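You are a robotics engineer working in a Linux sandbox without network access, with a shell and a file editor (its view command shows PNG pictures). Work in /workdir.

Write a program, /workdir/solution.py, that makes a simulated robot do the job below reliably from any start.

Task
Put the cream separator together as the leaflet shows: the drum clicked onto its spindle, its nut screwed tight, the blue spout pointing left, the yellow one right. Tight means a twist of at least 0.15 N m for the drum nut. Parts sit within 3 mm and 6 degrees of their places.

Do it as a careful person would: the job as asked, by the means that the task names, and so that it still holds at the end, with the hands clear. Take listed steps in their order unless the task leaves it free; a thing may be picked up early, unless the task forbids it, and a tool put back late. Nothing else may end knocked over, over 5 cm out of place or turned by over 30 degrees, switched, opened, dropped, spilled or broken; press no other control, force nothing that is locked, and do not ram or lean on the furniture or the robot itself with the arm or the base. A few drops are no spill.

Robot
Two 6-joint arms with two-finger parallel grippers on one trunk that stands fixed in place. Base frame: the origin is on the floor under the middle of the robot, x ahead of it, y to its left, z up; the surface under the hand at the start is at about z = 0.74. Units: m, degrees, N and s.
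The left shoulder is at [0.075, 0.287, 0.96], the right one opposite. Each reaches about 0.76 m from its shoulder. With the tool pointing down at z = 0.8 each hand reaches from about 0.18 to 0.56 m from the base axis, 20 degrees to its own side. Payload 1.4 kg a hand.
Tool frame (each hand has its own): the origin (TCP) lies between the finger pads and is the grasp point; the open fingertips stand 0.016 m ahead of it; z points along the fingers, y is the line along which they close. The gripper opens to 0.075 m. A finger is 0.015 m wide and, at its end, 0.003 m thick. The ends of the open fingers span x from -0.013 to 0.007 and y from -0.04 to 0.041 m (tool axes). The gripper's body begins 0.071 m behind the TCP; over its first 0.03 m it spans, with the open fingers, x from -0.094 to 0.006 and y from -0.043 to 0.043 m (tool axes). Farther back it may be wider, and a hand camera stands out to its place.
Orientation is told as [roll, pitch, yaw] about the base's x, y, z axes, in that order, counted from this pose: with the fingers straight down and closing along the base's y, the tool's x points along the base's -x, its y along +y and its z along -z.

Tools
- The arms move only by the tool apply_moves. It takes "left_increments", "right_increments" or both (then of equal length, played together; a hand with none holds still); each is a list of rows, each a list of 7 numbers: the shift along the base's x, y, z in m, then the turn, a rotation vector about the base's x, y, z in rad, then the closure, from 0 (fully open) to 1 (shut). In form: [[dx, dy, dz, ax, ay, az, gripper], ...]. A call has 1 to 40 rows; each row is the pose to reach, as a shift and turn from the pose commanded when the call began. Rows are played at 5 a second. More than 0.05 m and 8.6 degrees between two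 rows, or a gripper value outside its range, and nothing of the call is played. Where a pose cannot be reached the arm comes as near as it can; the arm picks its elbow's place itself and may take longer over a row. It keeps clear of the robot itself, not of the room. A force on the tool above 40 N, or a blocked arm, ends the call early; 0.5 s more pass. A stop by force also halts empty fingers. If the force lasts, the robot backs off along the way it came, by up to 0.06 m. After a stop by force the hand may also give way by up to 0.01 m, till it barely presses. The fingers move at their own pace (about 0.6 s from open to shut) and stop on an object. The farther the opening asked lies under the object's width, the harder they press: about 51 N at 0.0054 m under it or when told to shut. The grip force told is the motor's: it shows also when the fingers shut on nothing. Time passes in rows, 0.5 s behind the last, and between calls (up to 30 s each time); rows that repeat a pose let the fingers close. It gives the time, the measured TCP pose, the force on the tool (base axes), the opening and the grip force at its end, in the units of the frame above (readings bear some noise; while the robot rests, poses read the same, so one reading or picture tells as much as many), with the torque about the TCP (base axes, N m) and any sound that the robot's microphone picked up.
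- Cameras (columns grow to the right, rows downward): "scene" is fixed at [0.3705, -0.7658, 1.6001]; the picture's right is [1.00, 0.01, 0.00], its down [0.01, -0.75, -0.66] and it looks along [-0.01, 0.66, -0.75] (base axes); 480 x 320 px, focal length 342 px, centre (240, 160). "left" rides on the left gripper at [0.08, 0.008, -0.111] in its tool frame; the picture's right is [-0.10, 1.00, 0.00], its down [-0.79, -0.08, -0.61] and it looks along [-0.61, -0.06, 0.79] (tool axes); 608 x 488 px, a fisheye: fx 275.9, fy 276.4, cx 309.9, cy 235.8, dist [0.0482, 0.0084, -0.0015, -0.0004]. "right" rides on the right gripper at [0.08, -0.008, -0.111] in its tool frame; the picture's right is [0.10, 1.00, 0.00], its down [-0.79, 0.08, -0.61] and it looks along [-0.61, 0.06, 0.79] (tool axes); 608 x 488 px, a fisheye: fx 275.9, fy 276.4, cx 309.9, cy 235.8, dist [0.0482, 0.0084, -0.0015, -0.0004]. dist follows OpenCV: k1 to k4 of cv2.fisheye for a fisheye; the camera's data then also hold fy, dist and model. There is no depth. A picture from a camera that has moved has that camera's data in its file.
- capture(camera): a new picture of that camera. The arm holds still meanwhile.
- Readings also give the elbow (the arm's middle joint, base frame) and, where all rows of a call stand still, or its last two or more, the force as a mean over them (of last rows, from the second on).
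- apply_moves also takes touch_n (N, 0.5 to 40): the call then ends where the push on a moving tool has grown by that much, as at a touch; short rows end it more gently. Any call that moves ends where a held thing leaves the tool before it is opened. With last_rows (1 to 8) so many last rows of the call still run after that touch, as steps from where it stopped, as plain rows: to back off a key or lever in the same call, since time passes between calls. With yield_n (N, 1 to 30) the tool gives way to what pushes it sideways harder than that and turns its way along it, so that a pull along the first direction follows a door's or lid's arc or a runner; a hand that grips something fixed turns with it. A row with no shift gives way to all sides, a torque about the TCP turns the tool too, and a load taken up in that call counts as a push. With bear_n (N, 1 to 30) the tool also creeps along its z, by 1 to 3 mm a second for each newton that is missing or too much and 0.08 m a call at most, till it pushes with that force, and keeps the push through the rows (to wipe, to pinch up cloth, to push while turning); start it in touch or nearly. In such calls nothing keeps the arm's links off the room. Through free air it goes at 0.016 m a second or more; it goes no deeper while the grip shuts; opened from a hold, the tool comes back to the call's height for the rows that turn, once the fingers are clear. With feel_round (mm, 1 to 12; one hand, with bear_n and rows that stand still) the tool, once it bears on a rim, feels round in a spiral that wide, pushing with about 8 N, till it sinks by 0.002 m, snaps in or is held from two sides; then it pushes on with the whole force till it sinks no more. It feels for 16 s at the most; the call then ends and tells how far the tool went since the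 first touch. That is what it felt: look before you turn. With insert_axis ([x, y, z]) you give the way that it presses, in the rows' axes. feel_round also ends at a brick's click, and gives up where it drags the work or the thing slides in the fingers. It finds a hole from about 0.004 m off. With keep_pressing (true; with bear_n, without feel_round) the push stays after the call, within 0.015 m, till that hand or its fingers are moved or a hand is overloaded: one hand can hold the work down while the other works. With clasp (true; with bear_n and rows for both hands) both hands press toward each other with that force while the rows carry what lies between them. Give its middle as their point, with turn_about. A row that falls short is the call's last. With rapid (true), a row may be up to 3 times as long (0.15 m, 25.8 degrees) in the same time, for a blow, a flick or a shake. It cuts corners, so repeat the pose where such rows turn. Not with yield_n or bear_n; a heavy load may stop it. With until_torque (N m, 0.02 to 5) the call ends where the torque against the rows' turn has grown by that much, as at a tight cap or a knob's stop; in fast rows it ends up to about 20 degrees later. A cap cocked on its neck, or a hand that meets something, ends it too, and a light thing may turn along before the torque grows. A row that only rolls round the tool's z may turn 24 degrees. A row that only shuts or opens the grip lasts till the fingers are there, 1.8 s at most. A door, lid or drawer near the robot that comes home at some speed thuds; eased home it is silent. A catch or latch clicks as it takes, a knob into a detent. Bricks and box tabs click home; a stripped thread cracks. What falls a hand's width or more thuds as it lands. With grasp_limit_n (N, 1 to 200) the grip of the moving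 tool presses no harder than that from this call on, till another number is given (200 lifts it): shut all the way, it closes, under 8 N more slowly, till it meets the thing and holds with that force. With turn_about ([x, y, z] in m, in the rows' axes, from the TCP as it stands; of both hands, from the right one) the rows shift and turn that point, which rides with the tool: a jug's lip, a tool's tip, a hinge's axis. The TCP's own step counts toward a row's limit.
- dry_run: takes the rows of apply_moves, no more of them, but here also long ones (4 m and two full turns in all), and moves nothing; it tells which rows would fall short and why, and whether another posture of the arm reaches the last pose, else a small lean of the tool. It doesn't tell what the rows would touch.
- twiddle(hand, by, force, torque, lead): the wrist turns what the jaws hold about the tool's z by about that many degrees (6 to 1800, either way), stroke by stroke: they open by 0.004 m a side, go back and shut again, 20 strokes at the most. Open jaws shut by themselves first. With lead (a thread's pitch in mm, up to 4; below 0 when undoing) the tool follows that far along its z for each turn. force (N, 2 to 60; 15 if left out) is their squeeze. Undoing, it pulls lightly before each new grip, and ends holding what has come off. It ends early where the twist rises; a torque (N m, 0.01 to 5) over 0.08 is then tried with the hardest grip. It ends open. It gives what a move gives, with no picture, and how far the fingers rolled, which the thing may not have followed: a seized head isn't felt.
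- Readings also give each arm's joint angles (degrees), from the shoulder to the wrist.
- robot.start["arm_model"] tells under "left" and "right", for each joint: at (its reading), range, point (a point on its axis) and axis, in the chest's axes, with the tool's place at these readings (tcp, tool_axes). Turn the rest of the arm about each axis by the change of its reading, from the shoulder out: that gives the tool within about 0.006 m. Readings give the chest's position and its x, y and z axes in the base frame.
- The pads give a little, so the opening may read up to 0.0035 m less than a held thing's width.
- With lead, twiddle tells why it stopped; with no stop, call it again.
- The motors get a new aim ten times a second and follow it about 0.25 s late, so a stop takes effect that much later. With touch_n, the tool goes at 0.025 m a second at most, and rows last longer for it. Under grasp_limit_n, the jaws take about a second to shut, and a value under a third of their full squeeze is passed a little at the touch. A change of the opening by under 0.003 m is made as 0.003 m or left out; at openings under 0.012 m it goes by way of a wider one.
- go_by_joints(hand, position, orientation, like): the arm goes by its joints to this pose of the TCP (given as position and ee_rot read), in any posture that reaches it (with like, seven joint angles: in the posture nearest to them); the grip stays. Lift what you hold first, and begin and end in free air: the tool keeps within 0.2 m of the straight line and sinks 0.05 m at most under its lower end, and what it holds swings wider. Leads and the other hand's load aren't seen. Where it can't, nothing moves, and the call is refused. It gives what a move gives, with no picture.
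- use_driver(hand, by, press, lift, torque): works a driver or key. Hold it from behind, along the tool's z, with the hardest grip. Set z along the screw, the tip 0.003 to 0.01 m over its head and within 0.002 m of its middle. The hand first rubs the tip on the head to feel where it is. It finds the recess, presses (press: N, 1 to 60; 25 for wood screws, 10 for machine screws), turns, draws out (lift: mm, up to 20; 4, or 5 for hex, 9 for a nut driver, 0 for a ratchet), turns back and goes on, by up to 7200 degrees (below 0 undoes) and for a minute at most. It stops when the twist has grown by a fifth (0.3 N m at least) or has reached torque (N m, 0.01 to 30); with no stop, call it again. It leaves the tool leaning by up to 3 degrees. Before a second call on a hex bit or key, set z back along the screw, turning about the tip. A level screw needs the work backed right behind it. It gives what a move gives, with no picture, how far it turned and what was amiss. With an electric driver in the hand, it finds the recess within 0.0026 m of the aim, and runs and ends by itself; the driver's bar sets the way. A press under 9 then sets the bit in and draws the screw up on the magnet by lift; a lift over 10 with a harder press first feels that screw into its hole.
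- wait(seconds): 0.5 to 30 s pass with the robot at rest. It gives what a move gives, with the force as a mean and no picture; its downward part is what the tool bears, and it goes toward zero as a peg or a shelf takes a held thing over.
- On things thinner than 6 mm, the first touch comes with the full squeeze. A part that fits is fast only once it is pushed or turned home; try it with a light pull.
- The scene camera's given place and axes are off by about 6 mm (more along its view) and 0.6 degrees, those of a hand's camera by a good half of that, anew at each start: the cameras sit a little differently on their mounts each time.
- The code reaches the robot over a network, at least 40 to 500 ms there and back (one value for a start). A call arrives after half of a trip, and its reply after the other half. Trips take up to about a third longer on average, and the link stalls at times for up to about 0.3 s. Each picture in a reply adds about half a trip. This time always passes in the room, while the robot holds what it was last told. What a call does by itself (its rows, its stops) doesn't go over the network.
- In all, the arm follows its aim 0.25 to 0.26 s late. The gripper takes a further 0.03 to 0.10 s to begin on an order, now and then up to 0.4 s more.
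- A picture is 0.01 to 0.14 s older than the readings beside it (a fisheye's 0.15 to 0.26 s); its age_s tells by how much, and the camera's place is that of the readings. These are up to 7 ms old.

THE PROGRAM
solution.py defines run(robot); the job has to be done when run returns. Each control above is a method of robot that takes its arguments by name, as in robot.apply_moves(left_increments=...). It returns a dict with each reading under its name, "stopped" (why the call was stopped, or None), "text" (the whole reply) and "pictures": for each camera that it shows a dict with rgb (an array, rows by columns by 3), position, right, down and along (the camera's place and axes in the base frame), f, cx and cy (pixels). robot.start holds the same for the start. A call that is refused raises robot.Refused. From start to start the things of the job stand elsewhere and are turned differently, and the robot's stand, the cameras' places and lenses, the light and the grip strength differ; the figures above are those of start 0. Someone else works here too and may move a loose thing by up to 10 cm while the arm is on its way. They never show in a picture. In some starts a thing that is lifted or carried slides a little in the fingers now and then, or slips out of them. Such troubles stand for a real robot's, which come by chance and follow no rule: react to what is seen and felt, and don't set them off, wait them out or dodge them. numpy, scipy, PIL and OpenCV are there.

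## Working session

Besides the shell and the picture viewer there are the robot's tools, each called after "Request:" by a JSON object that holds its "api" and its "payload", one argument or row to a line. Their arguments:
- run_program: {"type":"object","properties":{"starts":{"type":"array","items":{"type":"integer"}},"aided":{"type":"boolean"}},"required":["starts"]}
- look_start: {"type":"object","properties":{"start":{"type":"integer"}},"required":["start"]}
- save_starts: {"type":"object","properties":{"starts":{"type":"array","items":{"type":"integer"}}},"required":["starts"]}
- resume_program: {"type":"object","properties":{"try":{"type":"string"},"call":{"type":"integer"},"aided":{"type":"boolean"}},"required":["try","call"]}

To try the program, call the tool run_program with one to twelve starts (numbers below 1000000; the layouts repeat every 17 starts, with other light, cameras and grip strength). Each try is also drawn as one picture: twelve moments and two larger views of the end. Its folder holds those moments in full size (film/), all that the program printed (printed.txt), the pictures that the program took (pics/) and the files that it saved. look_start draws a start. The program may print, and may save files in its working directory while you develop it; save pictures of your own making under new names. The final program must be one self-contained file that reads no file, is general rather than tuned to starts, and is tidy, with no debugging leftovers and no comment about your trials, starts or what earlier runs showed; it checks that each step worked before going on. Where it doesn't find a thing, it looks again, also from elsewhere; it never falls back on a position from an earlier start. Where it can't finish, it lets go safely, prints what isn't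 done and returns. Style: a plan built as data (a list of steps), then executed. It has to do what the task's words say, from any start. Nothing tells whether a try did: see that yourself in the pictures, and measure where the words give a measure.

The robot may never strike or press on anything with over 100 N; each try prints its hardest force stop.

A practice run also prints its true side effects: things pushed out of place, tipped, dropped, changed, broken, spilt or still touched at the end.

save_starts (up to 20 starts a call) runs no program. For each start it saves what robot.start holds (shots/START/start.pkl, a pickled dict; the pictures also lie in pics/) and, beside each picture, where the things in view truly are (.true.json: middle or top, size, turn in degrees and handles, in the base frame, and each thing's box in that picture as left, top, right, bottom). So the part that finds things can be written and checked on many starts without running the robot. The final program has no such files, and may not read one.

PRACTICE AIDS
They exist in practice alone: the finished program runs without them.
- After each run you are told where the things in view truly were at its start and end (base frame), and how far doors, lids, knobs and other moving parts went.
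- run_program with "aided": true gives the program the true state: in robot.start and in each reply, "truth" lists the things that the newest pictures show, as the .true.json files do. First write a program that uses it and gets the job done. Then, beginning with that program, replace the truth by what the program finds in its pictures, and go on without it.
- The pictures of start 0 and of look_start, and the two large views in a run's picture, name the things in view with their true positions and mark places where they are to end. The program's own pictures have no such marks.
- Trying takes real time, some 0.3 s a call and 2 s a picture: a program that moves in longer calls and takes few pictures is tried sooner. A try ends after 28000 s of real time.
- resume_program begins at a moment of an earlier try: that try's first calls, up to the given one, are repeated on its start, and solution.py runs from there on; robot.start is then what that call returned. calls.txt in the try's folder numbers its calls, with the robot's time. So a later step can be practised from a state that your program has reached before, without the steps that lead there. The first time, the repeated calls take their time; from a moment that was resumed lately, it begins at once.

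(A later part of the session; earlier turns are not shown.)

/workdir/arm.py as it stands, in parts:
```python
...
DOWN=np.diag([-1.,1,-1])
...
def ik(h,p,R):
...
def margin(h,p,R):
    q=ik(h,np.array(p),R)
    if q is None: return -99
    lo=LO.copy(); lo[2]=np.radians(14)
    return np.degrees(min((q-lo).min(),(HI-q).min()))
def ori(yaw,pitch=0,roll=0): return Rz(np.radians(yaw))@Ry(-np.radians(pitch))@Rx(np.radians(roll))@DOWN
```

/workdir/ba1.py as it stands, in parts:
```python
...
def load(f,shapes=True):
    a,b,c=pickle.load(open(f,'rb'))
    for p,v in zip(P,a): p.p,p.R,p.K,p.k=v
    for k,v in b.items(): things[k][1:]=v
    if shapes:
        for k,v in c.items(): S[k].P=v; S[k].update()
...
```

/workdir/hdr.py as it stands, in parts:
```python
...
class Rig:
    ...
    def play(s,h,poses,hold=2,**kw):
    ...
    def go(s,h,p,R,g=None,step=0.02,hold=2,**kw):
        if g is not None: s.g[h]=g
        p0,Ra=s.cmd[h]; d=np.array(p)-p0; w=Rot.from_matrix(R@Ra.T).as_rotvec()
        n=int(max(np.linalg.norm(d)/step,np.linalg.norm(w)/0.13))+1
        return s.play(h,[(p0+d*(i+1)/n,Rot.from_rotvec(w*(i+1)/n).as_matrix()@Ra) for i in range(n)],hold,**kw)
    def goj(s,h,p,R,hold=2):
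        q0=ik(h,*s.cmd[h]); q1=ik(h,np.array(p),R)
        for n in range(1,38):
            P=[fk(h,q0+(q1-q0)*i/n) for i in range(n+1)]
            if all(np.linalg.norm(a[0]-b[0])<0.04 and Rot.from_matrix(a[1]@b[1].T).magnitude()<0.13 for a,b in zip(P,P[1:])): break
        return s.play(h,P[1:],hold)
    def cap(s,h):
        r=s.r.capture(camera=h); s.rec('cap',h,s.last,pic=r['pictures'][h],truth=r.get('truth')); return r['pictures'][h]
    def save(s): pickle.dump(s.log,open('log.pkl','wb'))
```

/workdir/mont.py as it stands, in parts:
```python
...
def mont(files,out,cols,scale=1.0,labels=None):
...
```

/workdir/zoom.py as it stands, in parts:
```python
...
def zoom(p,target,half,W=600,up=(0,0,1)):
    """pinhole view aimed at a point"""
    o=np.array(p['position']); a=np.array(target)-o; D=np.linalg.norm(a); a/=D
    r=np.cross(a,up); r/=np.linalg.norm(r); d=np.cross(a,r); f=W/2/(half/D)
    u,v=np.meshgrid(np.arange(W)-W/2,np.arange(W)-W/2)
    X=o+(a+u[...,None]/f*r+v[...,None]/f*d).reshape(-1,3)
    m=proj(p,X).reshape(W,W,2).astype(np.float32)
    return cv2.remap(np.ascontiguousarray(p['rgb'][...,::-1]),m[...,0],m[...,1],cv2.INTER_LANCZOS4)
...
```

View /workdir/start0/pics/000_scene.png

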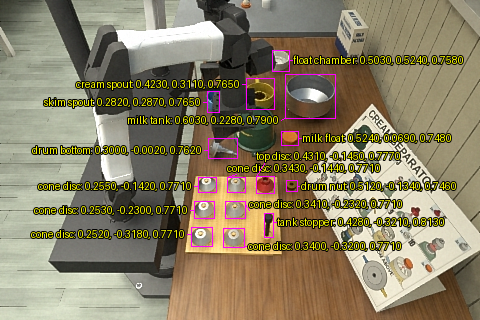

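```bash
cd /workdir && ls v runs runs/005_start0 | head -100 && cat mont.py zoom.py ba0.py ba1.py && cat shots/0/pics/000_scene.true.json | head -60
```

```text
runs:
002_start1
003_start0
004_start0
005_start0
006_start0
006_start6

runs/005_start0:
calls.txt
film
film.png
log.pkl
pics
printed.txt
solution.py

v:
a.png
b.png
l002.png
l005.png
l007.png
l009.png
l012.png
l014.png
l016.png
import sys, cv2, numpy as np
def mont(files,out,cols,scale=1.0,labels=None):
    ims=[cv2.imread(f) if isinstance(f,str) else f for f in files]
    ims=[cv2.resize(i,None,fx=scale,fy=scale,interpolation=cv2.INTER_CUBIC if scale>1 else cv2.INTER_AREA) for i in ims]
    h=max(i.shape[0] for i in ims); w=max(i.shape[1] for i in ims)
    rows=(len(ims)+cols-1)//cols
    M=np.zeros((rows*h,cols*w,3),np.uint8)
    for k,i in enumerate(ims):
        r,c=divmod(k,cols); M[r*h:r*h+i.shape[0],c*w:c*w+i.shape[1]]=i
        if labels: cv2.putText(M,str(labels[k]),(c*w+4,r*h+16),0,0.55,(0,255,255),2)
    cv2.imwrite(out,M)
from kin import *
from mont import mont
def zoom(p,target,half,W=600,up=(0,0,1)):
    """pinhole view aimed at a point"""
    o=np.array(p['position']); a=np.array(target)-o; D=np.linalg.norm(a); a/=D
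    r=np.cross(a,up); r/=np.linalg.norm(r); d=np.cross(a,r); f=W/2/(half/D)
    u,v=np.meshgrid(np.arange(W)-W/2,np.arange(W)-W/2)
    X=o+(a+u[...,None]/f*r+v[...,None]/f*d).reshape(-1,3)
    m=proj(p,X).reshape(W,W,2).astype(np.float32)
    return cv2.remap(np.ascontiguousarray(p['rgb'][...,::-1]),m[...,0],m[...,1],cv2.INTER_LANCZOS4)
def crop(p,u,v,h,W=600):
    im=cv2.rotate(p['rgb'][:380,:,::-1],cv2.ROTATE_180); M=np.array([[W/2/h,0,W/2-u*W/2/h],[0,W/2/h,W/2-v*W/2/h]])
    return cv2.warpAffine(im,M,(W,W),flags=cv2.INTER_LANCZOS4)
from shapes0 import *
import pickle,json
from mont import mont
from arm import *
L=pickle.load(open('runs/005_start0/log.pkl','rb')); C=[e for e in L if e['kind']=='cap']
tr={}
for c in ['scene','left','right']:
    for t in json.load(open(f'shots/0/pics/000_{c}.true.json'))['things']: tr[(t['name'],tuple(t['centre']))]=t
things={}
for i,(k,t) in enumerate(tr.items()):
    p=np.array([*t['centre'][:2],t['foot_top_z'][0]]); R=np.eye(3)
    if 'spout' in k[0]: a=np.radians(t['yaw']); p[:2]-=0.039*np.array([np.cos(a),np.sin(a)])
    if t['tilt']>50: R=Rz(np.radians(-15))@Ry(np.radians(113)); p=np.array(t['centre'])-R[:,2]*0.044
    things[k[0]+(str(i) if k[0]=='cone disc' else '')]=[S[k[0]],p,R]
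things['base']=[S['base'],np.array([0.409,0.103,0.74]),np.eye(3)]
def mk(e):
    p=Pic(e['pic']); m=np.zeros(p.mask.shape,np.uint8)
    if e['h']=='right': poly=[(608,488),(0,488),(110,340),(115,300),(175,235),(235,185),(250,185),(250,335),(372,335),(372,205),(392,198),(495,320),(495,400)]
    else: poly=[(608,488),(0,488),(125,400),(125,310),(228,198),(248,198),(248,335),(372,335),(372,185),(388,185),(450,240),(503,305),(503,345)]
    cv2.fillPoly(m,[np.array(poly)],1); p.mask&=m==0; p.h=e['h']; p.r=e['r']; p.cmd=e['cmd']; return p
P=[mk(e) for e in C]
if __name__=='__main__':
    mont([draw(P[i],things,1.5) for i in (0,3,19,25)],'v/a.png',2)
from ba0 import *
import scipy.sparse as sp, scipy.sparse.linalg as spl, itertools, time
np.set_printoptions(suppress=True,linewidth=200,precision=2)
def dpix(pic,X,n):
    """gradient of the normal pixel coordinate with respect to the world point"""
    uv=pic.proj(X); return np.stack([((pic.proj(X+e*1e-5)-uv)*n).sum(1)/1e-5 for e in np.eye(3)],1)
def coarse(pic,keys):
    O=[outline(pic,things,k) for k in keys]; X=np.vstack([o[0] for o in O]); n=np.vstack([o[2] for o in O]); uv=pic.proj(X)
    o,g=pic.strength(uv,n,24); g=g/(g+0.7); g=cv2.GaussianBlur(g,(0,0),sigmaX=2,sigmaY=0.1)
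    G=dpix(pic,X,n); J=np.hstack([-G,-np.cross(X-pic.p,G)]); sig=np.array([.005]*3+[.025]*3)
    rng=np.random.default_rng(0); mu=np.zeros(6); Lc=np.diag(sig)
    for it in range(10):
        x=mu+rng.normal(size=(1200,6))@Lc.T; j=np.clip(np.rint((x@J.T+24)*2).astype(int),0,len(o)-1); sc=g[np.arange(len(g)),j].mean(1)-0.001*((x/sig)**2).sum(1)
        e=x[np.argsort(-sc)[:40]]; mu=e.mean(0); Lc=np.linalg.cholesky(np.cov(e.T)*1.3+np.diag(sig**2)*1e-4)
    pic.p=pic.p+mu[:3]; pic.R=expm(mu[3:])@pic.R
    return sc.max()
def ba(P,half,free_shape=False,free_K=False,keys=None,use=None):
    idx={};n0=0
    def new(k,n):
        nonlocal n0; idx[k]=n0; n0+=n
    for i in range(len(P)): new(('c',i),6)
    for k in things: new(('t',k),6)
    names={id(v):k for k,v in S.items()}
    for k,v in S.items(): new(('s',k),2*len(v.P))
    for h in SIDE: new(('K',h),5)
    H=np.zeros((n0,n0)); b=np.zeros(n0); res=[]
    for i,pic in enumerate(P):
        rr=[]
        for k in (keys or things):
            sh,p,R=things[k]; X,uv,n,I,Xl=outline(pic,things,k)
            if len(X)<5: continue
            d,w=pic.match(uv,n,half); w=w/(1+(d/max(0.4,half/4))**2)/0.5**2; G=dpix(pic,X,n); rr.append(d[w>0.3])
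            Js=np.zeros((len(X),len(sh.P),2)); rad=unit(Xl*[1,1,0])@R.T; gs=np.stack([(G*rad).sum(1),G@R[:,2]],1); ar=np.arange(len(X))
            Js[ar,I[:,0].astype(int)]+=gs*(1-I[:,2:]); Js[ar,I[:,1].astype(int)]+=gs*I[:,2:]
            e=uv-pic.K[2:]; th2=(e**2).sum(1)/276**2
            JK=np.stack([e[:,0]*n[:,0]/276,e[:,1]*n[:,1]/276,n[:,0],n[:,1],(e*n).sum(1)*th2],1)
            J=np.hstack([-G,-np.cross(X-pic.p,G),G,np.cross(X-p,G),Js.reshape(len(X),-1),JK])
            cols=np.r_[idx['c',i]+np.arange(6),idx['t',k]+np.arange(6),idx['s',names[id(sh)]]+np.arange(2*len(sh.P)),idx['K',pic.h]+np.arange(5)]
            H[np.ix_(cols,cols)]+=J.T@(J*w[:,None]); b[cols]+=J.T@(w*d)
        res.append(np.concatenate(rr) if rr else np.zeros(1))
    def prior(j,sig,off=0):
        H[j,j]+=1/np.asarray(sig)**2; b[j]+=off/np.asarray(sig)**2
    for i,pic in enumerate(P): prior(idx['c',i]+np.arange(6),[.01]*3+[.05]*3,np.r_[pic.p0-pic.p,Rot.from_matrix(pic.R0@pic.R.T).as_rotvec()])
    for k,(sh,p,R) in things.items():
        sig=[1e-4]*2+[1e-5]+[1e-5]*3
        if k=='base': sig=[1,1]+[1e-6]*4
        if k=='drum bottom': sig=[.01]*3+[.1]*3
        if 'spout' in k: sig[:2]=[1e-3]*2
        prior(idx['t',k]+np.arange(6),sig,np.r_[T0[k]-p,0,0,0])
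    for k,v in S.items():
        sig=np.full(v.P.shape,3e-3 if free_shape else 1e-7); sig[v.P==0]=1e-7
        if k=='drum bottom' or k=='base': pass
        prior(idx['s',k]+np.arange(v.P.size),sig.ravel(),(S0[k]-v.P).ravel()*free_shape)
    for h in SIDE: prior(idx['K',h]+np.arange(5),np.array([5,5,5,5,.02])*(1 if free_K else 1e-5))
    x=np.linalg.solve(H,b)
    for i,pic in enumerate(P):
        v=x[idx['c',i]:][:6]; pic.p=pic.p+v[:3]; pic.R=expm(v[3:])@pic.R; v=x[idx['K',pic.h]:][:5]; pic.K=pic.K+v[:4]; pic.k=pic.k+[v[4],0,0,0]
    for k,t in things.items(): v=x[idx['t',k]:][:6]; t[1]=t[1]+v[:3]; t[2]=expm(v[3:])@t[2]
    if free_shape:
        for k,v in S.items(): v.P=v.P+x[idx['s',k]:][:v.P.size].reshape(-1,2)*(v.P!=0); v.update()
    print('half',half,'med',np.array([np.median(np.abs(r)) for r in res]).mean(),'base',things['base'][1]*1000,flush=True)
    return res
T0={k:v[1].copy() for k,v in things.items()}; S0={k:v.P.copy() for k,v in S.items()}
def save(f): pickle.dump(([(p.p,p.R,p.K,p.k) for p in P],{k:v[1:] for k,v in things.items()},{k:v.P for k,v in S.items()}),open(f,'wb'))
def load(f,shapes=True):
    a,b,c=pickle.load(open(f,'rb'))
    for p,v in zip(P,a): p.p,p.R,p.K,p.k=v
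    for k,v in b.items(): things[k][1:]=v
    if shapes:
        for k,v in c.items(): S[k].P=v; S[k].update()
if __name__=='__main__':
    keys=[k for k in things if k not in('base','drum bottom')]
    for i,p in enumerate(P):
        s=coarse(p,keys); s=coarse(p,keys)
    for half in (4,3,2): ba(P,half,keys=keys)
    B=np.array([0.402,0.088,0.74]); things['base'][1]=B
    save('ba_a.pkl')
    for i,p in enumerate(P): print(i,p.h,(p.p-p.p0)*1000,np.degrees(Rot.from_matrix(p.R@p.R0.T).as_rotvec()))
    mont([draw(P[i],things,1.5) for i in (0,3,19,25)],'v/a.png',2)
{"time_s": 0.0, "things": [{"name": "cone disc", "centre": [0.255, -0.142, 0.771], "size": [0.056, 0.056, 0.018], "yaw": -91.0, "tilt": 0, "foot_top_z": [0.762, 0.78], "box": [198, 177, 216, 192]}, {"name": "cone disc", "centre": [0.253, -0.23, 0.771], "size": [0.056, 0.056, 0.018], "yaw": -91.0, "tilt": 0, "foot_top_z": [0.762, 0.78], "box": [194, 201, 214, 218]}, {"name": "cone disc", "centre": [0.252, -0.318, 0.771], "size": [0.056, 0.056, 0.018], "yaw": -91.0, "tilt": 0, "foot_top_z": [0.762, 0.78], "box": [191, 227, 212, 246]}, {"name": "cone disc", "centre": [0.343, -0.144, 0.771], "size": [0.056, 0.056, 0.018], "yaw": -91.0, "tilt": 0, "foot_top_z": [0.762, 0.78], "box": [227, 177, 245, 192]}, {"name": "cone disc", "centre": [0.341, -0.232, 0.771], "size": [0.056, 0.056, 0.018], "yaw": -91.0, "tilt": 0, "foot_top_z": [0.762, 0.78], "box": [225, 201, 245, 218]}, {"name": "cone disc", "centre": [0.34, -0.32, 0.771], "size": [0.056, 0.056, 0.018], "yaw": -91.0, "tilt": 0, "foot_top_z": [0.762, 0.78], "box": [223, 228, 244, 247]}, {"name": "top disc", "centre": [0.431, -0.145, 0.777], "size": [0.056, 0.056, 0.03], "yaw": -91.0, "tilt": 0, "foot_top_z": [0.762, 0.792], "box": [256, 176, 274, 193]}, {"name": "drum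 hood", "centre": [0.281, 0.127, 0.769], "size": [0.066, 0.066, 0.058], "yaw": 82.0, "tilt": 0, "foot_top_z": [0.74, 0.798]}, {"name": "skim spout", "centre": [0.282, 0.287, 0.765], "size": [0.188, 0.11, 0.05], "yaw": 91.0, "tilt": 0, "foot_top_z": [0.74, 0.79], "box": [207, 91, 219, 112]}, {"name": "cream spout", "centre": [0.423, 0.311, 0.765], "size": [0.188, 0.11, 0.05], "yaw": 93.0, "tilt": 0, "foot_top_z": [0.74, 0.79], "box": [246, 78, 274, 109]}, {"name": "float chamber", "centre": [0.503, 0.524, 0.758], "size": [0.11, 0.11, 0.036], "yaw": 24.0, "tilt": 0, "foot_top_z": [0.74, 0.776], "box": [272, 50, 289, 71]}, {"name": "milk float", "centre": [0.524, 0.069, 0.748], "size": [0.056, 0.056, 0.016], "yaw": -125.0, "tilt": 0, "foot_top_z": [0.74, 0.757], "box": [281, 131, 298, 145]}, {"name": "milk tank", "centre": [0.603, 0.228, 0.79], "size": [0.17, 0.17, 0.1], "yaw": -100.0, "tilt": 0, "foot_top_z": [0.74, 0.84], "box": [285, 74, 335, 118]}, {"name": "tank stopper", "centre": [0.428, -0.321, 0.813], "size": [0.022, 0.022, 0.122], "yaw": -91.0, "tilt": 0, "foot_top_z": [0.752, 0.874], "box": [264, 213, 273, 237]}, {"name": "drum bottom", "centre": [0.3, -0.002, 0.762], "size": [0.072, 0.072, 0.088], "yaw": -9.0, "tilt": 113, "foot_top_z": [0.711, 0.814], "box": [208, 138, 237, 158]}, {"name": "drum nut", "centre": [0.512, -0.134, 0.746], "size": [0.03, 0.03, 0.013], "yaw": -156.0, "tilt": 0, "foot_top_z": [0.74, 0.753], "box": [286, 180, 297, 191]}]}
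```

View /workdir/start0/pics/000_left.png

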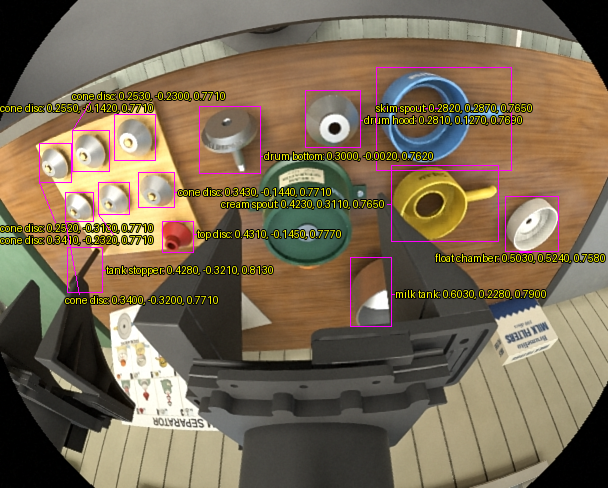

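```bash
cd /workdir && cat > exp2.py <<'EOF'
def run(robot):
    G=Rig(robot)
    G.goj('left',[0.30,0.30,1.03],ori(0,30))
    G.goj('right',[0.42,-0.12,1.02],ori(0,30))
    for yaw,pitch,p in [(-70,45,[0.42,0.10,1.06]),(-40,50,[0.34,0.08,1.08]),(-85,35,[0.46,0.10,1.02])]:
        print(margin('left',p,ori(yaw,pitch)))
        G.goj('left',p,ori(yaw,pitch),hold=3); G.cap('left'); G.cap('right')
    G.goj('left',[0.42,0.12,1.06],ori(-70,45))
    for R in [ori(60,25),ori(90,15),ori(-40,30),ori(-70,20)]:
        p=[0.40,-0.14,1.0]
        print(margin('right',p,R))
        if margin('right',p,R)>2:
            G.goj('right',p,R,hold=3); G.cap('left'); G.cap('right')
    G.goj('left',[0.25,0.5,1.03],ori(45,15))
    h='right'
    G.goj(h,[0.30,-0.40,1.0],ori(0,15))
    R=ori(-20,10); p=np.array([0.32,-0.53,0.85])
    rpy=Rot.from_matrix(R@DOWN.T).as_euler('xyz',degrees=True)
    r=robot.go_by_joints(hand=h,position=list(p),orientation=list(rpy)); print(r['text']); G.last=r; G.cmd[h]=[p,R]
    print(np.degrees(ik(h,p,R)))
    r=G.play(h,[G.cmd[h]]); print(r['text'])
    for tn,z in [(2,0.83),(3,0.81),(5,0.79),(5,0.73)]:
        r=G.go(h,[0.32,-0.53,z],R,step=0.004,hold=0,touch_n=tn); print(tn,z,r['stopped'],r['text'])
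    r=G.play(h,[G.cmd[h]]); print(r['text'])
    G.go(h,[0.32,-0.53,0.80],R); print(G.last['text'])
    G.go(h,[0.32,-0.53,0.76],R,step=0.005); print(G.last['text'])
    r=robot.apply_moves(right_increments=[[0]*7]*15,bear_n=8); print(r['text'])
    r=robot.apply_moves(right_increments=[[0]*7]*3); print(r['text'])
    r=robot.apply_moves(right_increments=[[0,0,0.04,0,0,0,0]]*3); print(r['text'])
    G.save()
EOF
cat arm.py hdr.py exp2.py > solution.py
```

```text
(no output)
```

Request:
{"api": "run_program", "payload": {
  "starts": [0]
}}

```text
start 0: the program crashed; ended at 53 s after 32 calls; force stops 0; side effects: none; picture: runs/007_start0/film.png
truly, at the start (base frame, m): cone disc middle [0.255, -0.142, 0.771], turned -91.0 degrees; cone disc middle [0.253, -0.23, 0.771], turned -91.0 degrees; cone disc middle [0.252, -0.318, 0.771], turned -91.0 degrees; cone disc middle [0.343, -0.144, 0.771], turned -91.0 degrees; cone disc middle [0.341, -0.232, 0.771], turned -91.0 degrees; cone disc middle [0.34, -0.32, 0.771], turned -91.0 degrees; top disc middle [0.431, -0.145, 0.777], turned -91.0 degrees; drum hood middle [0.281, 0.127, 0.769], turned 82.0 degrees; skim spout middle [0.282, 0.287, 0.765], turned 91.0 degrees; cream spout middle [0.423, 0.311, 0.765], turned 93.0 degrees; float chamber middle [0.503, 0.524, 0.758], turned 24.0 degrees; milk float middle [0.524, 0.069, 0.748], turned -125.0 degrees; milk tank middle [0.603, 0.228, 0.79], turned -100.0 degrees; tank stopper middle [0.428, -0.321, 0.813], turned -91.0 degrees; drum bottom middle [0.3, -0.002, 0.762], turned -9.0 degrees; drum nut middle [0.512, -0.134, 0.746], turned -156.0 degrees
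truly, at the end (base frame, m): cone disc middle [0.255, -0.142, 0.771], turned -91.0 degrees; cone disc middle [0.253, -0.23, 0.771], turned -91.0 degrees; cone disc middle [0.252, -0.318, 0.771], turned -91.0 degrees; cone disc middle [0.343, -0.144, 0.771], turned -91.0 degrees; cone disc middle [0.341, -0.232, 0.771], turned -91.0 degrees; cone disc middle [0.34, -0.32, 0.771], turned -91.0 degrees; top disc middle [0.431, -0.145, 0.777], turned -91.0 degrees; drum hood middle [0.281, 0.127, 0.769], turned 82.0 degrees; skim spout middle [0.282, 0.287, 0.765], turned 91.0 degrees; cream spout middle [0.423, 0.311, 0.765], turned 93.0 degrees; float chamber middle [0.503, 0.524, 0.758], turned 24.0 degrees; milk float middle [0.524, 0.069, 0.748], turned -125.0 degrees; milk tank middle [0.603, 0.228, 0.79], turned -100.0 degrees; tank stopper middle [0.428, -0.321, 0.813], turned -91.0 degrees; drum bottom middle [0.3, -0.002, 0.762], turned -9.0 degrees; drum nut middle [0.512, -0.134, 0.746], turned -156.0 degrees
-0.5, -15.5, 44.1]
left_contact_force: [1.3, 0.6, 0.0]
left_mean force: [0.45, 0.24, 0.03]
left_ft_torque: [0.02, 0.0, 0.02]
left_width: 0.075
left_grip_force: 0.0
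left_joint angles: [-46.0, -1.6, 0.0, 94.0, 72.2, 89.0, -1.8]
left_elbow: [0.0689, 0.309, 1.2239]
right_position: [0.3224, -0.5332, 0.7577]
right_ee_rot: [-0.1, -10.7, -19.7]
right_contact_force: [-0.7, -0.2, 0.9]
right_mean force: [0.07, 0.52, 1.82]
right_ft_torque: [-0.13, 0.0, 0.0]
right_width: 0.075
right_grip_force: 0.0
right_joint angles: [-40.8, 34.3, 0.0, 113.6, 22.1, 86.3, -20.8]
right_elbow: [0.188, -0.4101, 1.1781]
right joints allow a turn about the tool's z of: [140.0, -100.0]
chest position: [-0.0001, -0.0001, 0.96]
chest axes: [[1.0, 0.0, 0.0], [0.0, 1.0, -0.0001], [0.0, 0.0001, 1.0]]
t: 50.5
left_position: [0.2568, 0.5014, 1.0304]
left_ee_rot: [-0.5, -15.5, 44.1]
left_contact_force: [0.8, -0.7, 0.5]
left_mean force: [0.42, -0.16, -0.21]
left_ft_torque: [-0.03, 0.0, 0.01]
left_width: 0.075
left_grip_force: 0.2
left_joint angles: [-46.0, -1.6, 0.0, 94.0, 72.2, 89.0, -1.8]
left_elbow: [0.0689, 0.309, 1.2239]
right_position: [0.3171, -0.5279, 0.8178]
right_ee_rot: [0.4, -9.5, -19.8]
right_contact_force: [0.5, -0.1, -2.4]
right_mean force: [-0.39, 0.44, -2.41]
right_ft_torque: [-0.01, -0.04, 0.04]
right_width: 0.075
right_grip_force: 0.0
right_joint angles: [-40.7, 25.8, 0.0, 110.5, 35.0, 86.3, -20.7]
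right_elbow: [0.1619, -0.3879, 1.198]
right joints allow a turn about the tool's z of: [140.0, -100.0]
chest position: [-0.0001, -0.0001, 0.96]
chest axes: [[1.0, 0.0, 0.0], [0.0, 1.0, 0.0], [0.0, 0.0, 1.0]]
Traceback (most recent call last):
  File "solution.py", line 100, in run
    G.go(h,[0.32,-0.53,0.76],R,step=0.005); print(G.last['text'])
    ~~~~^^^^^^^^^^^^^^^^^^^^^^^^^^^^^^^^^^
  File "solution.py", line 65, in go
    return s.play(h,[(p0+d*(i+1)/n,Rot.from_rotvec(w*(i+1)/n).as_matrix()@Ra) for i in range(n)],hold,**kw)
           ~~~~~~^^^^^^^^^^^^^^^^^^^^^^^^^^^^^^^^^^^^^^^^^^^^^^^^^^^^^^^^^^^^^^^^^^^^^^^^^^^^^^^^^^^^^^^^^^
  File "solution.py", line 59, in play
    elif np.linalg.norm(s.pose(h)[0]-s.cmd[h][0])>0.035: s.save(); raise RuntimeError('off')
                                                                   ^^^^^^^^^^^^^^^^^^^^^^^^^
RuntimeError: off
```

```bash
cd /workdir && grep -v -E '^(left_|chest|right joints|right_(width|grip|elbow))' runs/007_start0/printed.txt; cat runs/007_start0/calls.txt | tail -15; ls runs/007_start0/pics
```

```text
32.75622145858062
49.68358842052911
12.966106494085256
27.402408031755936
9.014305876728065
16.157132916066395
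-1.6490681890281287
t: 36.9
right_position: [0.3126, -0.5231, 0.854]
right_ee_rot: [1.1, -7.9, -19.4]
right_contact_force: [-0.8, -2.3, 0.5]
right_ft_torque: [0.17, -0.03, 0.05]
right_joint angles: [-40.6, 22.2, 0.0, 106.6, 44.2, 86.1, -21.1]
[-40.65491568  22.55868343 106.89895632  41.17336482  86.48829627
 -20.36706811]
t: 38.2
right_position: [0.319, -0.5291, 0.8535]
right_ee_rot: [0.3, -9.9, -19.4]
right_contact_force: [-1.1, 0.3, 0.2]
right_mean force: [0.02, 0.07, 0.76]
right_ft_torque: [0.1, 0.02, 0.06]
right_joint angles: [-40.8, 22.2, 0.0, 106.6, 42.1, 86.1, -21.1]
2 0.83 None t: 40.0
right_position: [0.3221, -0.5317, 0.8376]
right_ee_rot: [0.0, -10.7, -19.5]
right_contact_force: [0.4, -0.6, 1.9]
right_ft_torque: [0.03, 0.02, 0.05]
right_joint angles: [-40.7, 23.8, 0.0, 108.3, 38.0, 86.1, -20.9]
3 0.81 None t: 41.7
right_position: [0.3214, -0.5314, 0.8186]
right_ee_rot: [0.0, -10.7, -19.5]
right_contact_force: [-0.2, -1.2, 2.8]
right_ft_torque: [0.06, 0.04, 0.05]
right_joint angles: [-40.8, 25.8, 0.0, 110.3, 34.0, 86.1, -20.9]
5 0.79 None t: 43.6
right_position: [0.3227, -0.5327, 0.7982]
right_ee_rot: [0.0, -10.7, -19.5]
right_contact_force: [-1.1, 0.1, 1.9]
right_ft_torque: [0.02, 0.08, 0.05]
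right_joint angles: [-40.8, 28.6, 0.0, 111.4, 30.0, 86.1, -21.0]
NOTE 47.2 stopped in row 15 (right hand): the force on the tool changed by as much as was asked; the commanded pose now lies on the row's line, as far along as the tool got
5 0.73 stopped in row 15 (right hand): the force on the tool changed by as much as was asked; the commanded pose now lies on the row's line, as far along as the tool got t: 47.2
right_position: [0.3224, -0.5332, 0.7576]
right_ee_rot: [-0.1, -10.7, -19.7]
right_contact_force: [0.0, 0.3, 3.4]
right_ft_torque: [-0.12, -0.01, -0.06]
right_joint angles: [-40.8, 34.3, 0.0, 113.6, 22.0, 86.3, -20.8]
stopped in row 15 (right hand): the force on the tool changed by as much as was asked; the commanded pose now lies on the row's line, as far along as the tool got
t: 48.5
right_position: [0.3224, -0.5332, 0.7577]
right_ee_rot: [-0.1, -10.7, -19.7]
right_contact_force: [-0.7, -0.2, 0.9]
right_mean force: [0.07, 0.52, 1.82]
right_ft_torque: [-0.13, 0.0, 0.0]
right_joint angles: [-40.8, 34.3, 0.0, 113.6, 22.1, 86.3, -20.8]
t: 50.5
right_position: [0.3171, -0.5279, 0.8178]
right_ee_rot: [0.4, -9.5, -19.8]
right_contact_force: [0.5, -0.1, -2.4]
right_mean force: [-0.39, 0.44, -2.41]
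right_ft_torque: [-0.01, -0.04, 0.04]
right_joint angles: [-40.7, 25.8, 0.0, 110.5, 35.0, 86.3, -20.7]
Traceback (most recent call last):
  File "solution.py", line 100, in run
    G.go(h,[0.32,-0.53,0.76],R,step=0.005); print(G.last['text'])
    ~~~~^^^^^^^^^^^^^^^^^^^^^^^^^^^^^^^^^^
  File "solution.py", line 65, in go
    return s.play(h,[(p0+d*(i+1)/n,Rot.from_rotvec(w*(i+1)/n).as_matrix()@Ra) for i in range(n)],hold,**kw)
           ~~~~~~^^^^^^^^^^^^^^^^^^^^^^^^^^^^^^^^^^^^^^^^^^^^^^^^^^^^^^^^^^^^^^^^^^^^^^^^^^^^^^^^^^^^^^^^^^
  File "solution.py", line 59, in play
    elif np.linalg.norm(s.pose(h)[0]-s.cmd[h][0])>0.035: s.save(); raise RuntimeError('off')
                                                                   ^^^^^^^^^^^^^^^^^^^^^^^^^
RuntimeError: off
18 22.7 s capture
19 27.9 s apply_moves
20 28.1 s capture
21 28.3 s capture
22 32.7 s apply_moves
23 35.6 s apply_moves
24 36.9 s go_by_joints
25 38.2 s apply_moves
26 40.0 s apply_moves
27 41.7 s apply_moves
28 43.6 s apply_moves
29 47.2 s apply_moves
30 48.5 s apply_moves
31 50.5 s apply_moves
32 53.4 s apply_moves
000_left.json
000_left.png
000_right.json
000_right.png
000_scene.json
000_scene.png
005_left.json
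005_left.png
006_right.json
006_right.png
008_left.json
008_left.png
009_right.json
009_right.png
012_left.json
012_left.png
013_right.json
013_right.png
017_left.json
017_left.png
018_right.json
018_right.png
020_left.json
020_left.png
021_right.json
021_right.png
024_left.json
024_left.png
025_right.json
025_right.png
```

```bash
cd /workdir && python -c "
from mont import *
import glob
f=sorted(glob.glob('runs/007_start0/pics/0[0-9][0-9]_left.png'))[1:]
mont([cv2.rotate(cv2.imread(x),cv2.ROTATE_180) for x in f],'v/a.png',3)"
```

```text
(no output)
```

View /workdir/v/a.png

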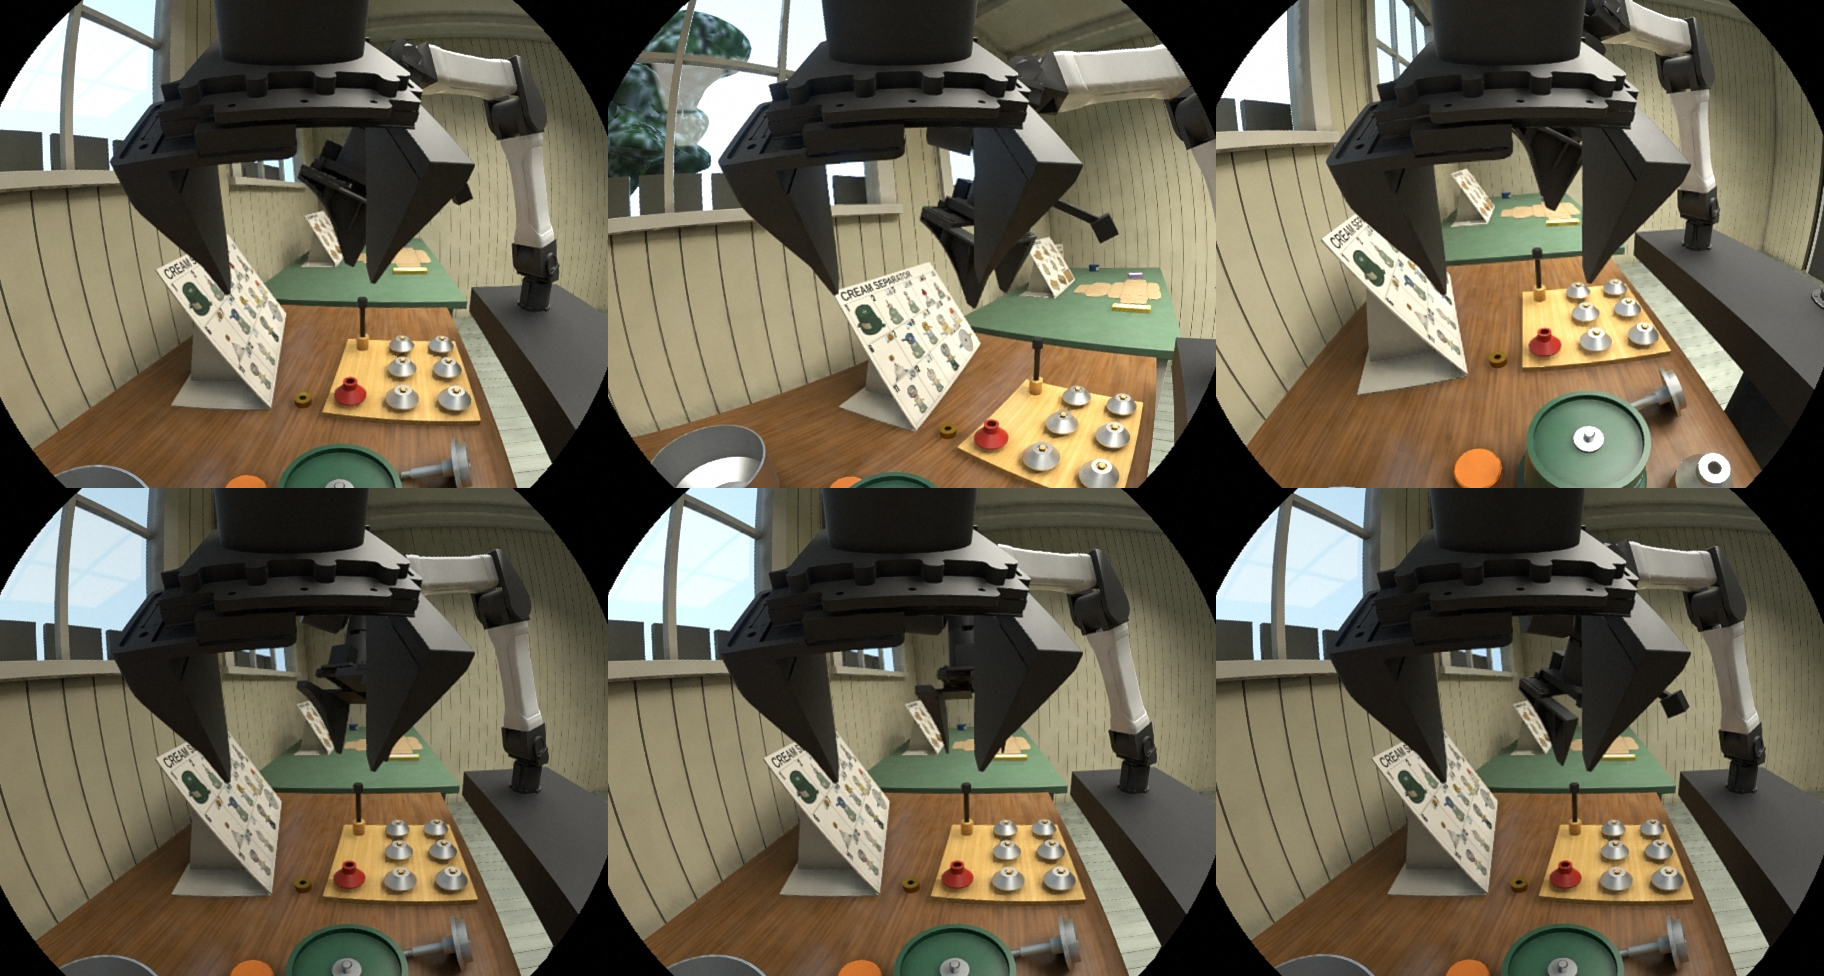

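```bash
cd /workdir && cat > exp2.py <<'EOF'
def run(robot):
    G=Rig(robot)
    G.goj('left',[0.30,0.30,1.05],ori(0,30))
    G.goj('right',[0.38,-0.12,1.0],ori(0,20))
    for pl,Rl in [([0.36,0.10,1.05],ori(-75,25))]:
        print(margin('left',pl,Rl)); G.goj('left',pl,Rl,hold=3)
    for p,R,g in [([0.36,-0.06,0.88],ori(0,0),0),([0.36,-0.06,0.88],ori(0,0),1),([0.36,-0.07,0.88],ori(45,0),0),([0.36,-0.08,0.88],ori(90,0),0),([0.36,-0.08,0.88],ori(90,0),1),([0.36,-0.12,0.88],ori(-50,0),0)]:
        print(margin('right',p,R)); G.g['right']=g
        if margin('right',p,R)>2:
            G.goj('right',p,R,hold=4); G.cap('left'); G.cap('right')
    G.save()
EOF
cat arm.py hdr.py exp2.py > solution.py
python -c "
import pickle,cv2,numpy as np
from mont import mont
L=pickle.load(open('runs/006_start0/log.pkl','rb')); C=[e for e in L if e['kind']=='cap'][4:]
def br(im): return (255*np.clip(im[170:420,100:520,::-1]/110.,0,1)**0.8).astype(np.uint8)
mont([br(C[i]['pic']['rgb']) for i in (0,2,3,4)],'v/b.png',2,2.2)"
```

```text
(no output)
```

Request:
{"api": "run_program", "payload": {
  "starts": [0]
}}

```text
start 0: the program ran to its end; ended at 29 s after 21 calls; force stops 0; side effects: none; picture: runs/008_start0/film.png
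truly, at the start (base frame, m): cone disc middle [0.255, -0.142, 0.771], turned -91.0 degrees; cone disc middle [0.253, -0.23, 0.771], turned -91.0 degrees; cone disc middle [0.252, -0.318, 0.771], turned -91.0 degrees; cone disc middle [0.343, -0.144, 0.771], turned -91.0 degrees; cone disc middle [0.341, -0.232, 0.771], turned -91.0 degrees; cone disc middle [0.34, -0.32, 0.771], turned -91.0 degrees; top disc middle [0.431, -0.145, 0.777], turned -91.0 degrees; drum hood middle [0.281, 0.127, 0.769], turned 82.0 degrees; skim spout middle [0.282, 0.287, 0.765], turned 91.0 degrees; cream spout middle [0.423, 0.311, 0.765], turned 93.0 degrees; float chamber middle [0.503, 0.524, 0.758], turned 24.0 degrees; milk float middle [0.524, 0.069, 0.748], turned -125.0 degrees; milk tank middle [0.603, 0.228, 0.79], turned -100.0 degrees; tank stopper middle [0.428, -0.321, 0.813], turned -91.0 degrees; drum bottom middle [0.3, -0.002, 0.762], turned -9.0 degrees; drum nut middle [0.512, -0.134, 0.746], turned -156.0 degrees
truly, at the end (base frame, m): cone disc middle [0.255, -0.142, 0.771], turned -91.0 degrees; cone disc middle [0.253, -0.23, 0.771], turned -91.0 degrees; cone disc middle [0.252, -0.318, 0.771], turned -91.0 degrees; cone disc middle [0.343, -0.144, 0.771], turned -91.0 degrees; cone disc middle [0.341, -0.232, 0.771], turned -91.0 degrees; cone disc middle [0.34, -0.32, 0.771], turned -91.0 degrees; top disc middle [0.431, -0.145, 0.777], turned -91.0 degrees; drum hood middle [0.281, 0.127, 0.769], turned 82.0 degrees; skim spout middle [0.282, 0.287, 0.765], turned 91.0 degrees; cream spout middle [0.423, 0.311, 0.765], turned 93.0 degrees; float chamber middle [0.503, 0.524, 0.758], turned 24.0 degrees; milk float middle [0.524, 0.069, 0.748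], turned -125.0 degrees; milk tank middle [0.603, 0.228, 0.79], turned -100.0 degrees; tank stopper middle [0.428, -0.321, 0.813], turned -91.0 degrees; drum bottom middle [0.3, -0.002, 0.762], turned -9.0 degrees; drum nut middle [0.512, -0.134, 0.746], turned -156.0 degrees
13.764260548880086
24.284240512861455
24.284240512861455
23.961341500821128
26.903485415726887
26.903485415726887
31.083048571073025
```

View /workdir/v/b.png

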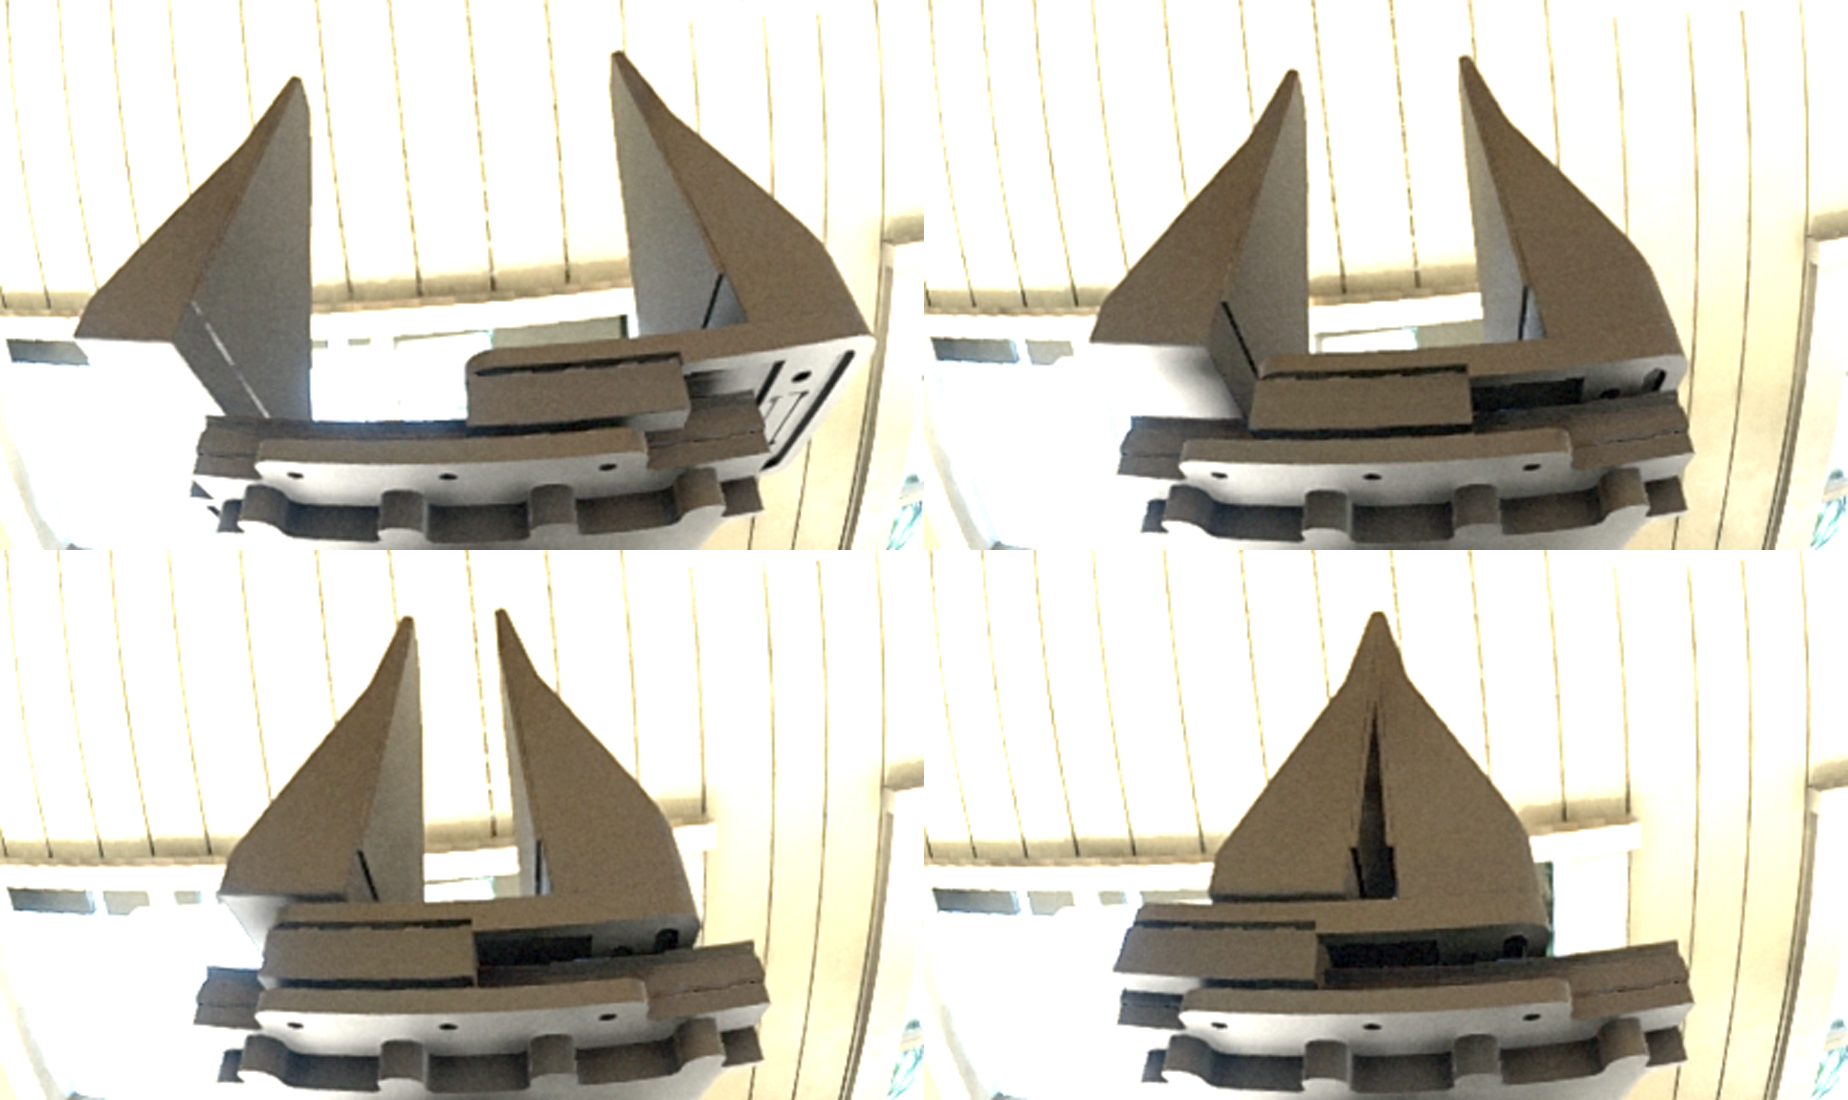

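```bash
cd /workdir && python -c "
from zoom import *
import pickle
L=pickle.load(open('runs/008_start0/log.pkl','rb')); C=[e for e in L if e['kind']=='cap' and e['h']=='left']
ims=[]
for e in C:
    im=zoom(e['pic'],np.array(e['r']['right_position'])+[0,0,0.05],0.13)
    ims.append((255*np.clip(im/160.,0,1)**0.7).astype(np.uint8))
mont(ims,'v/a.png',3)"
```

```text
(no output)
```

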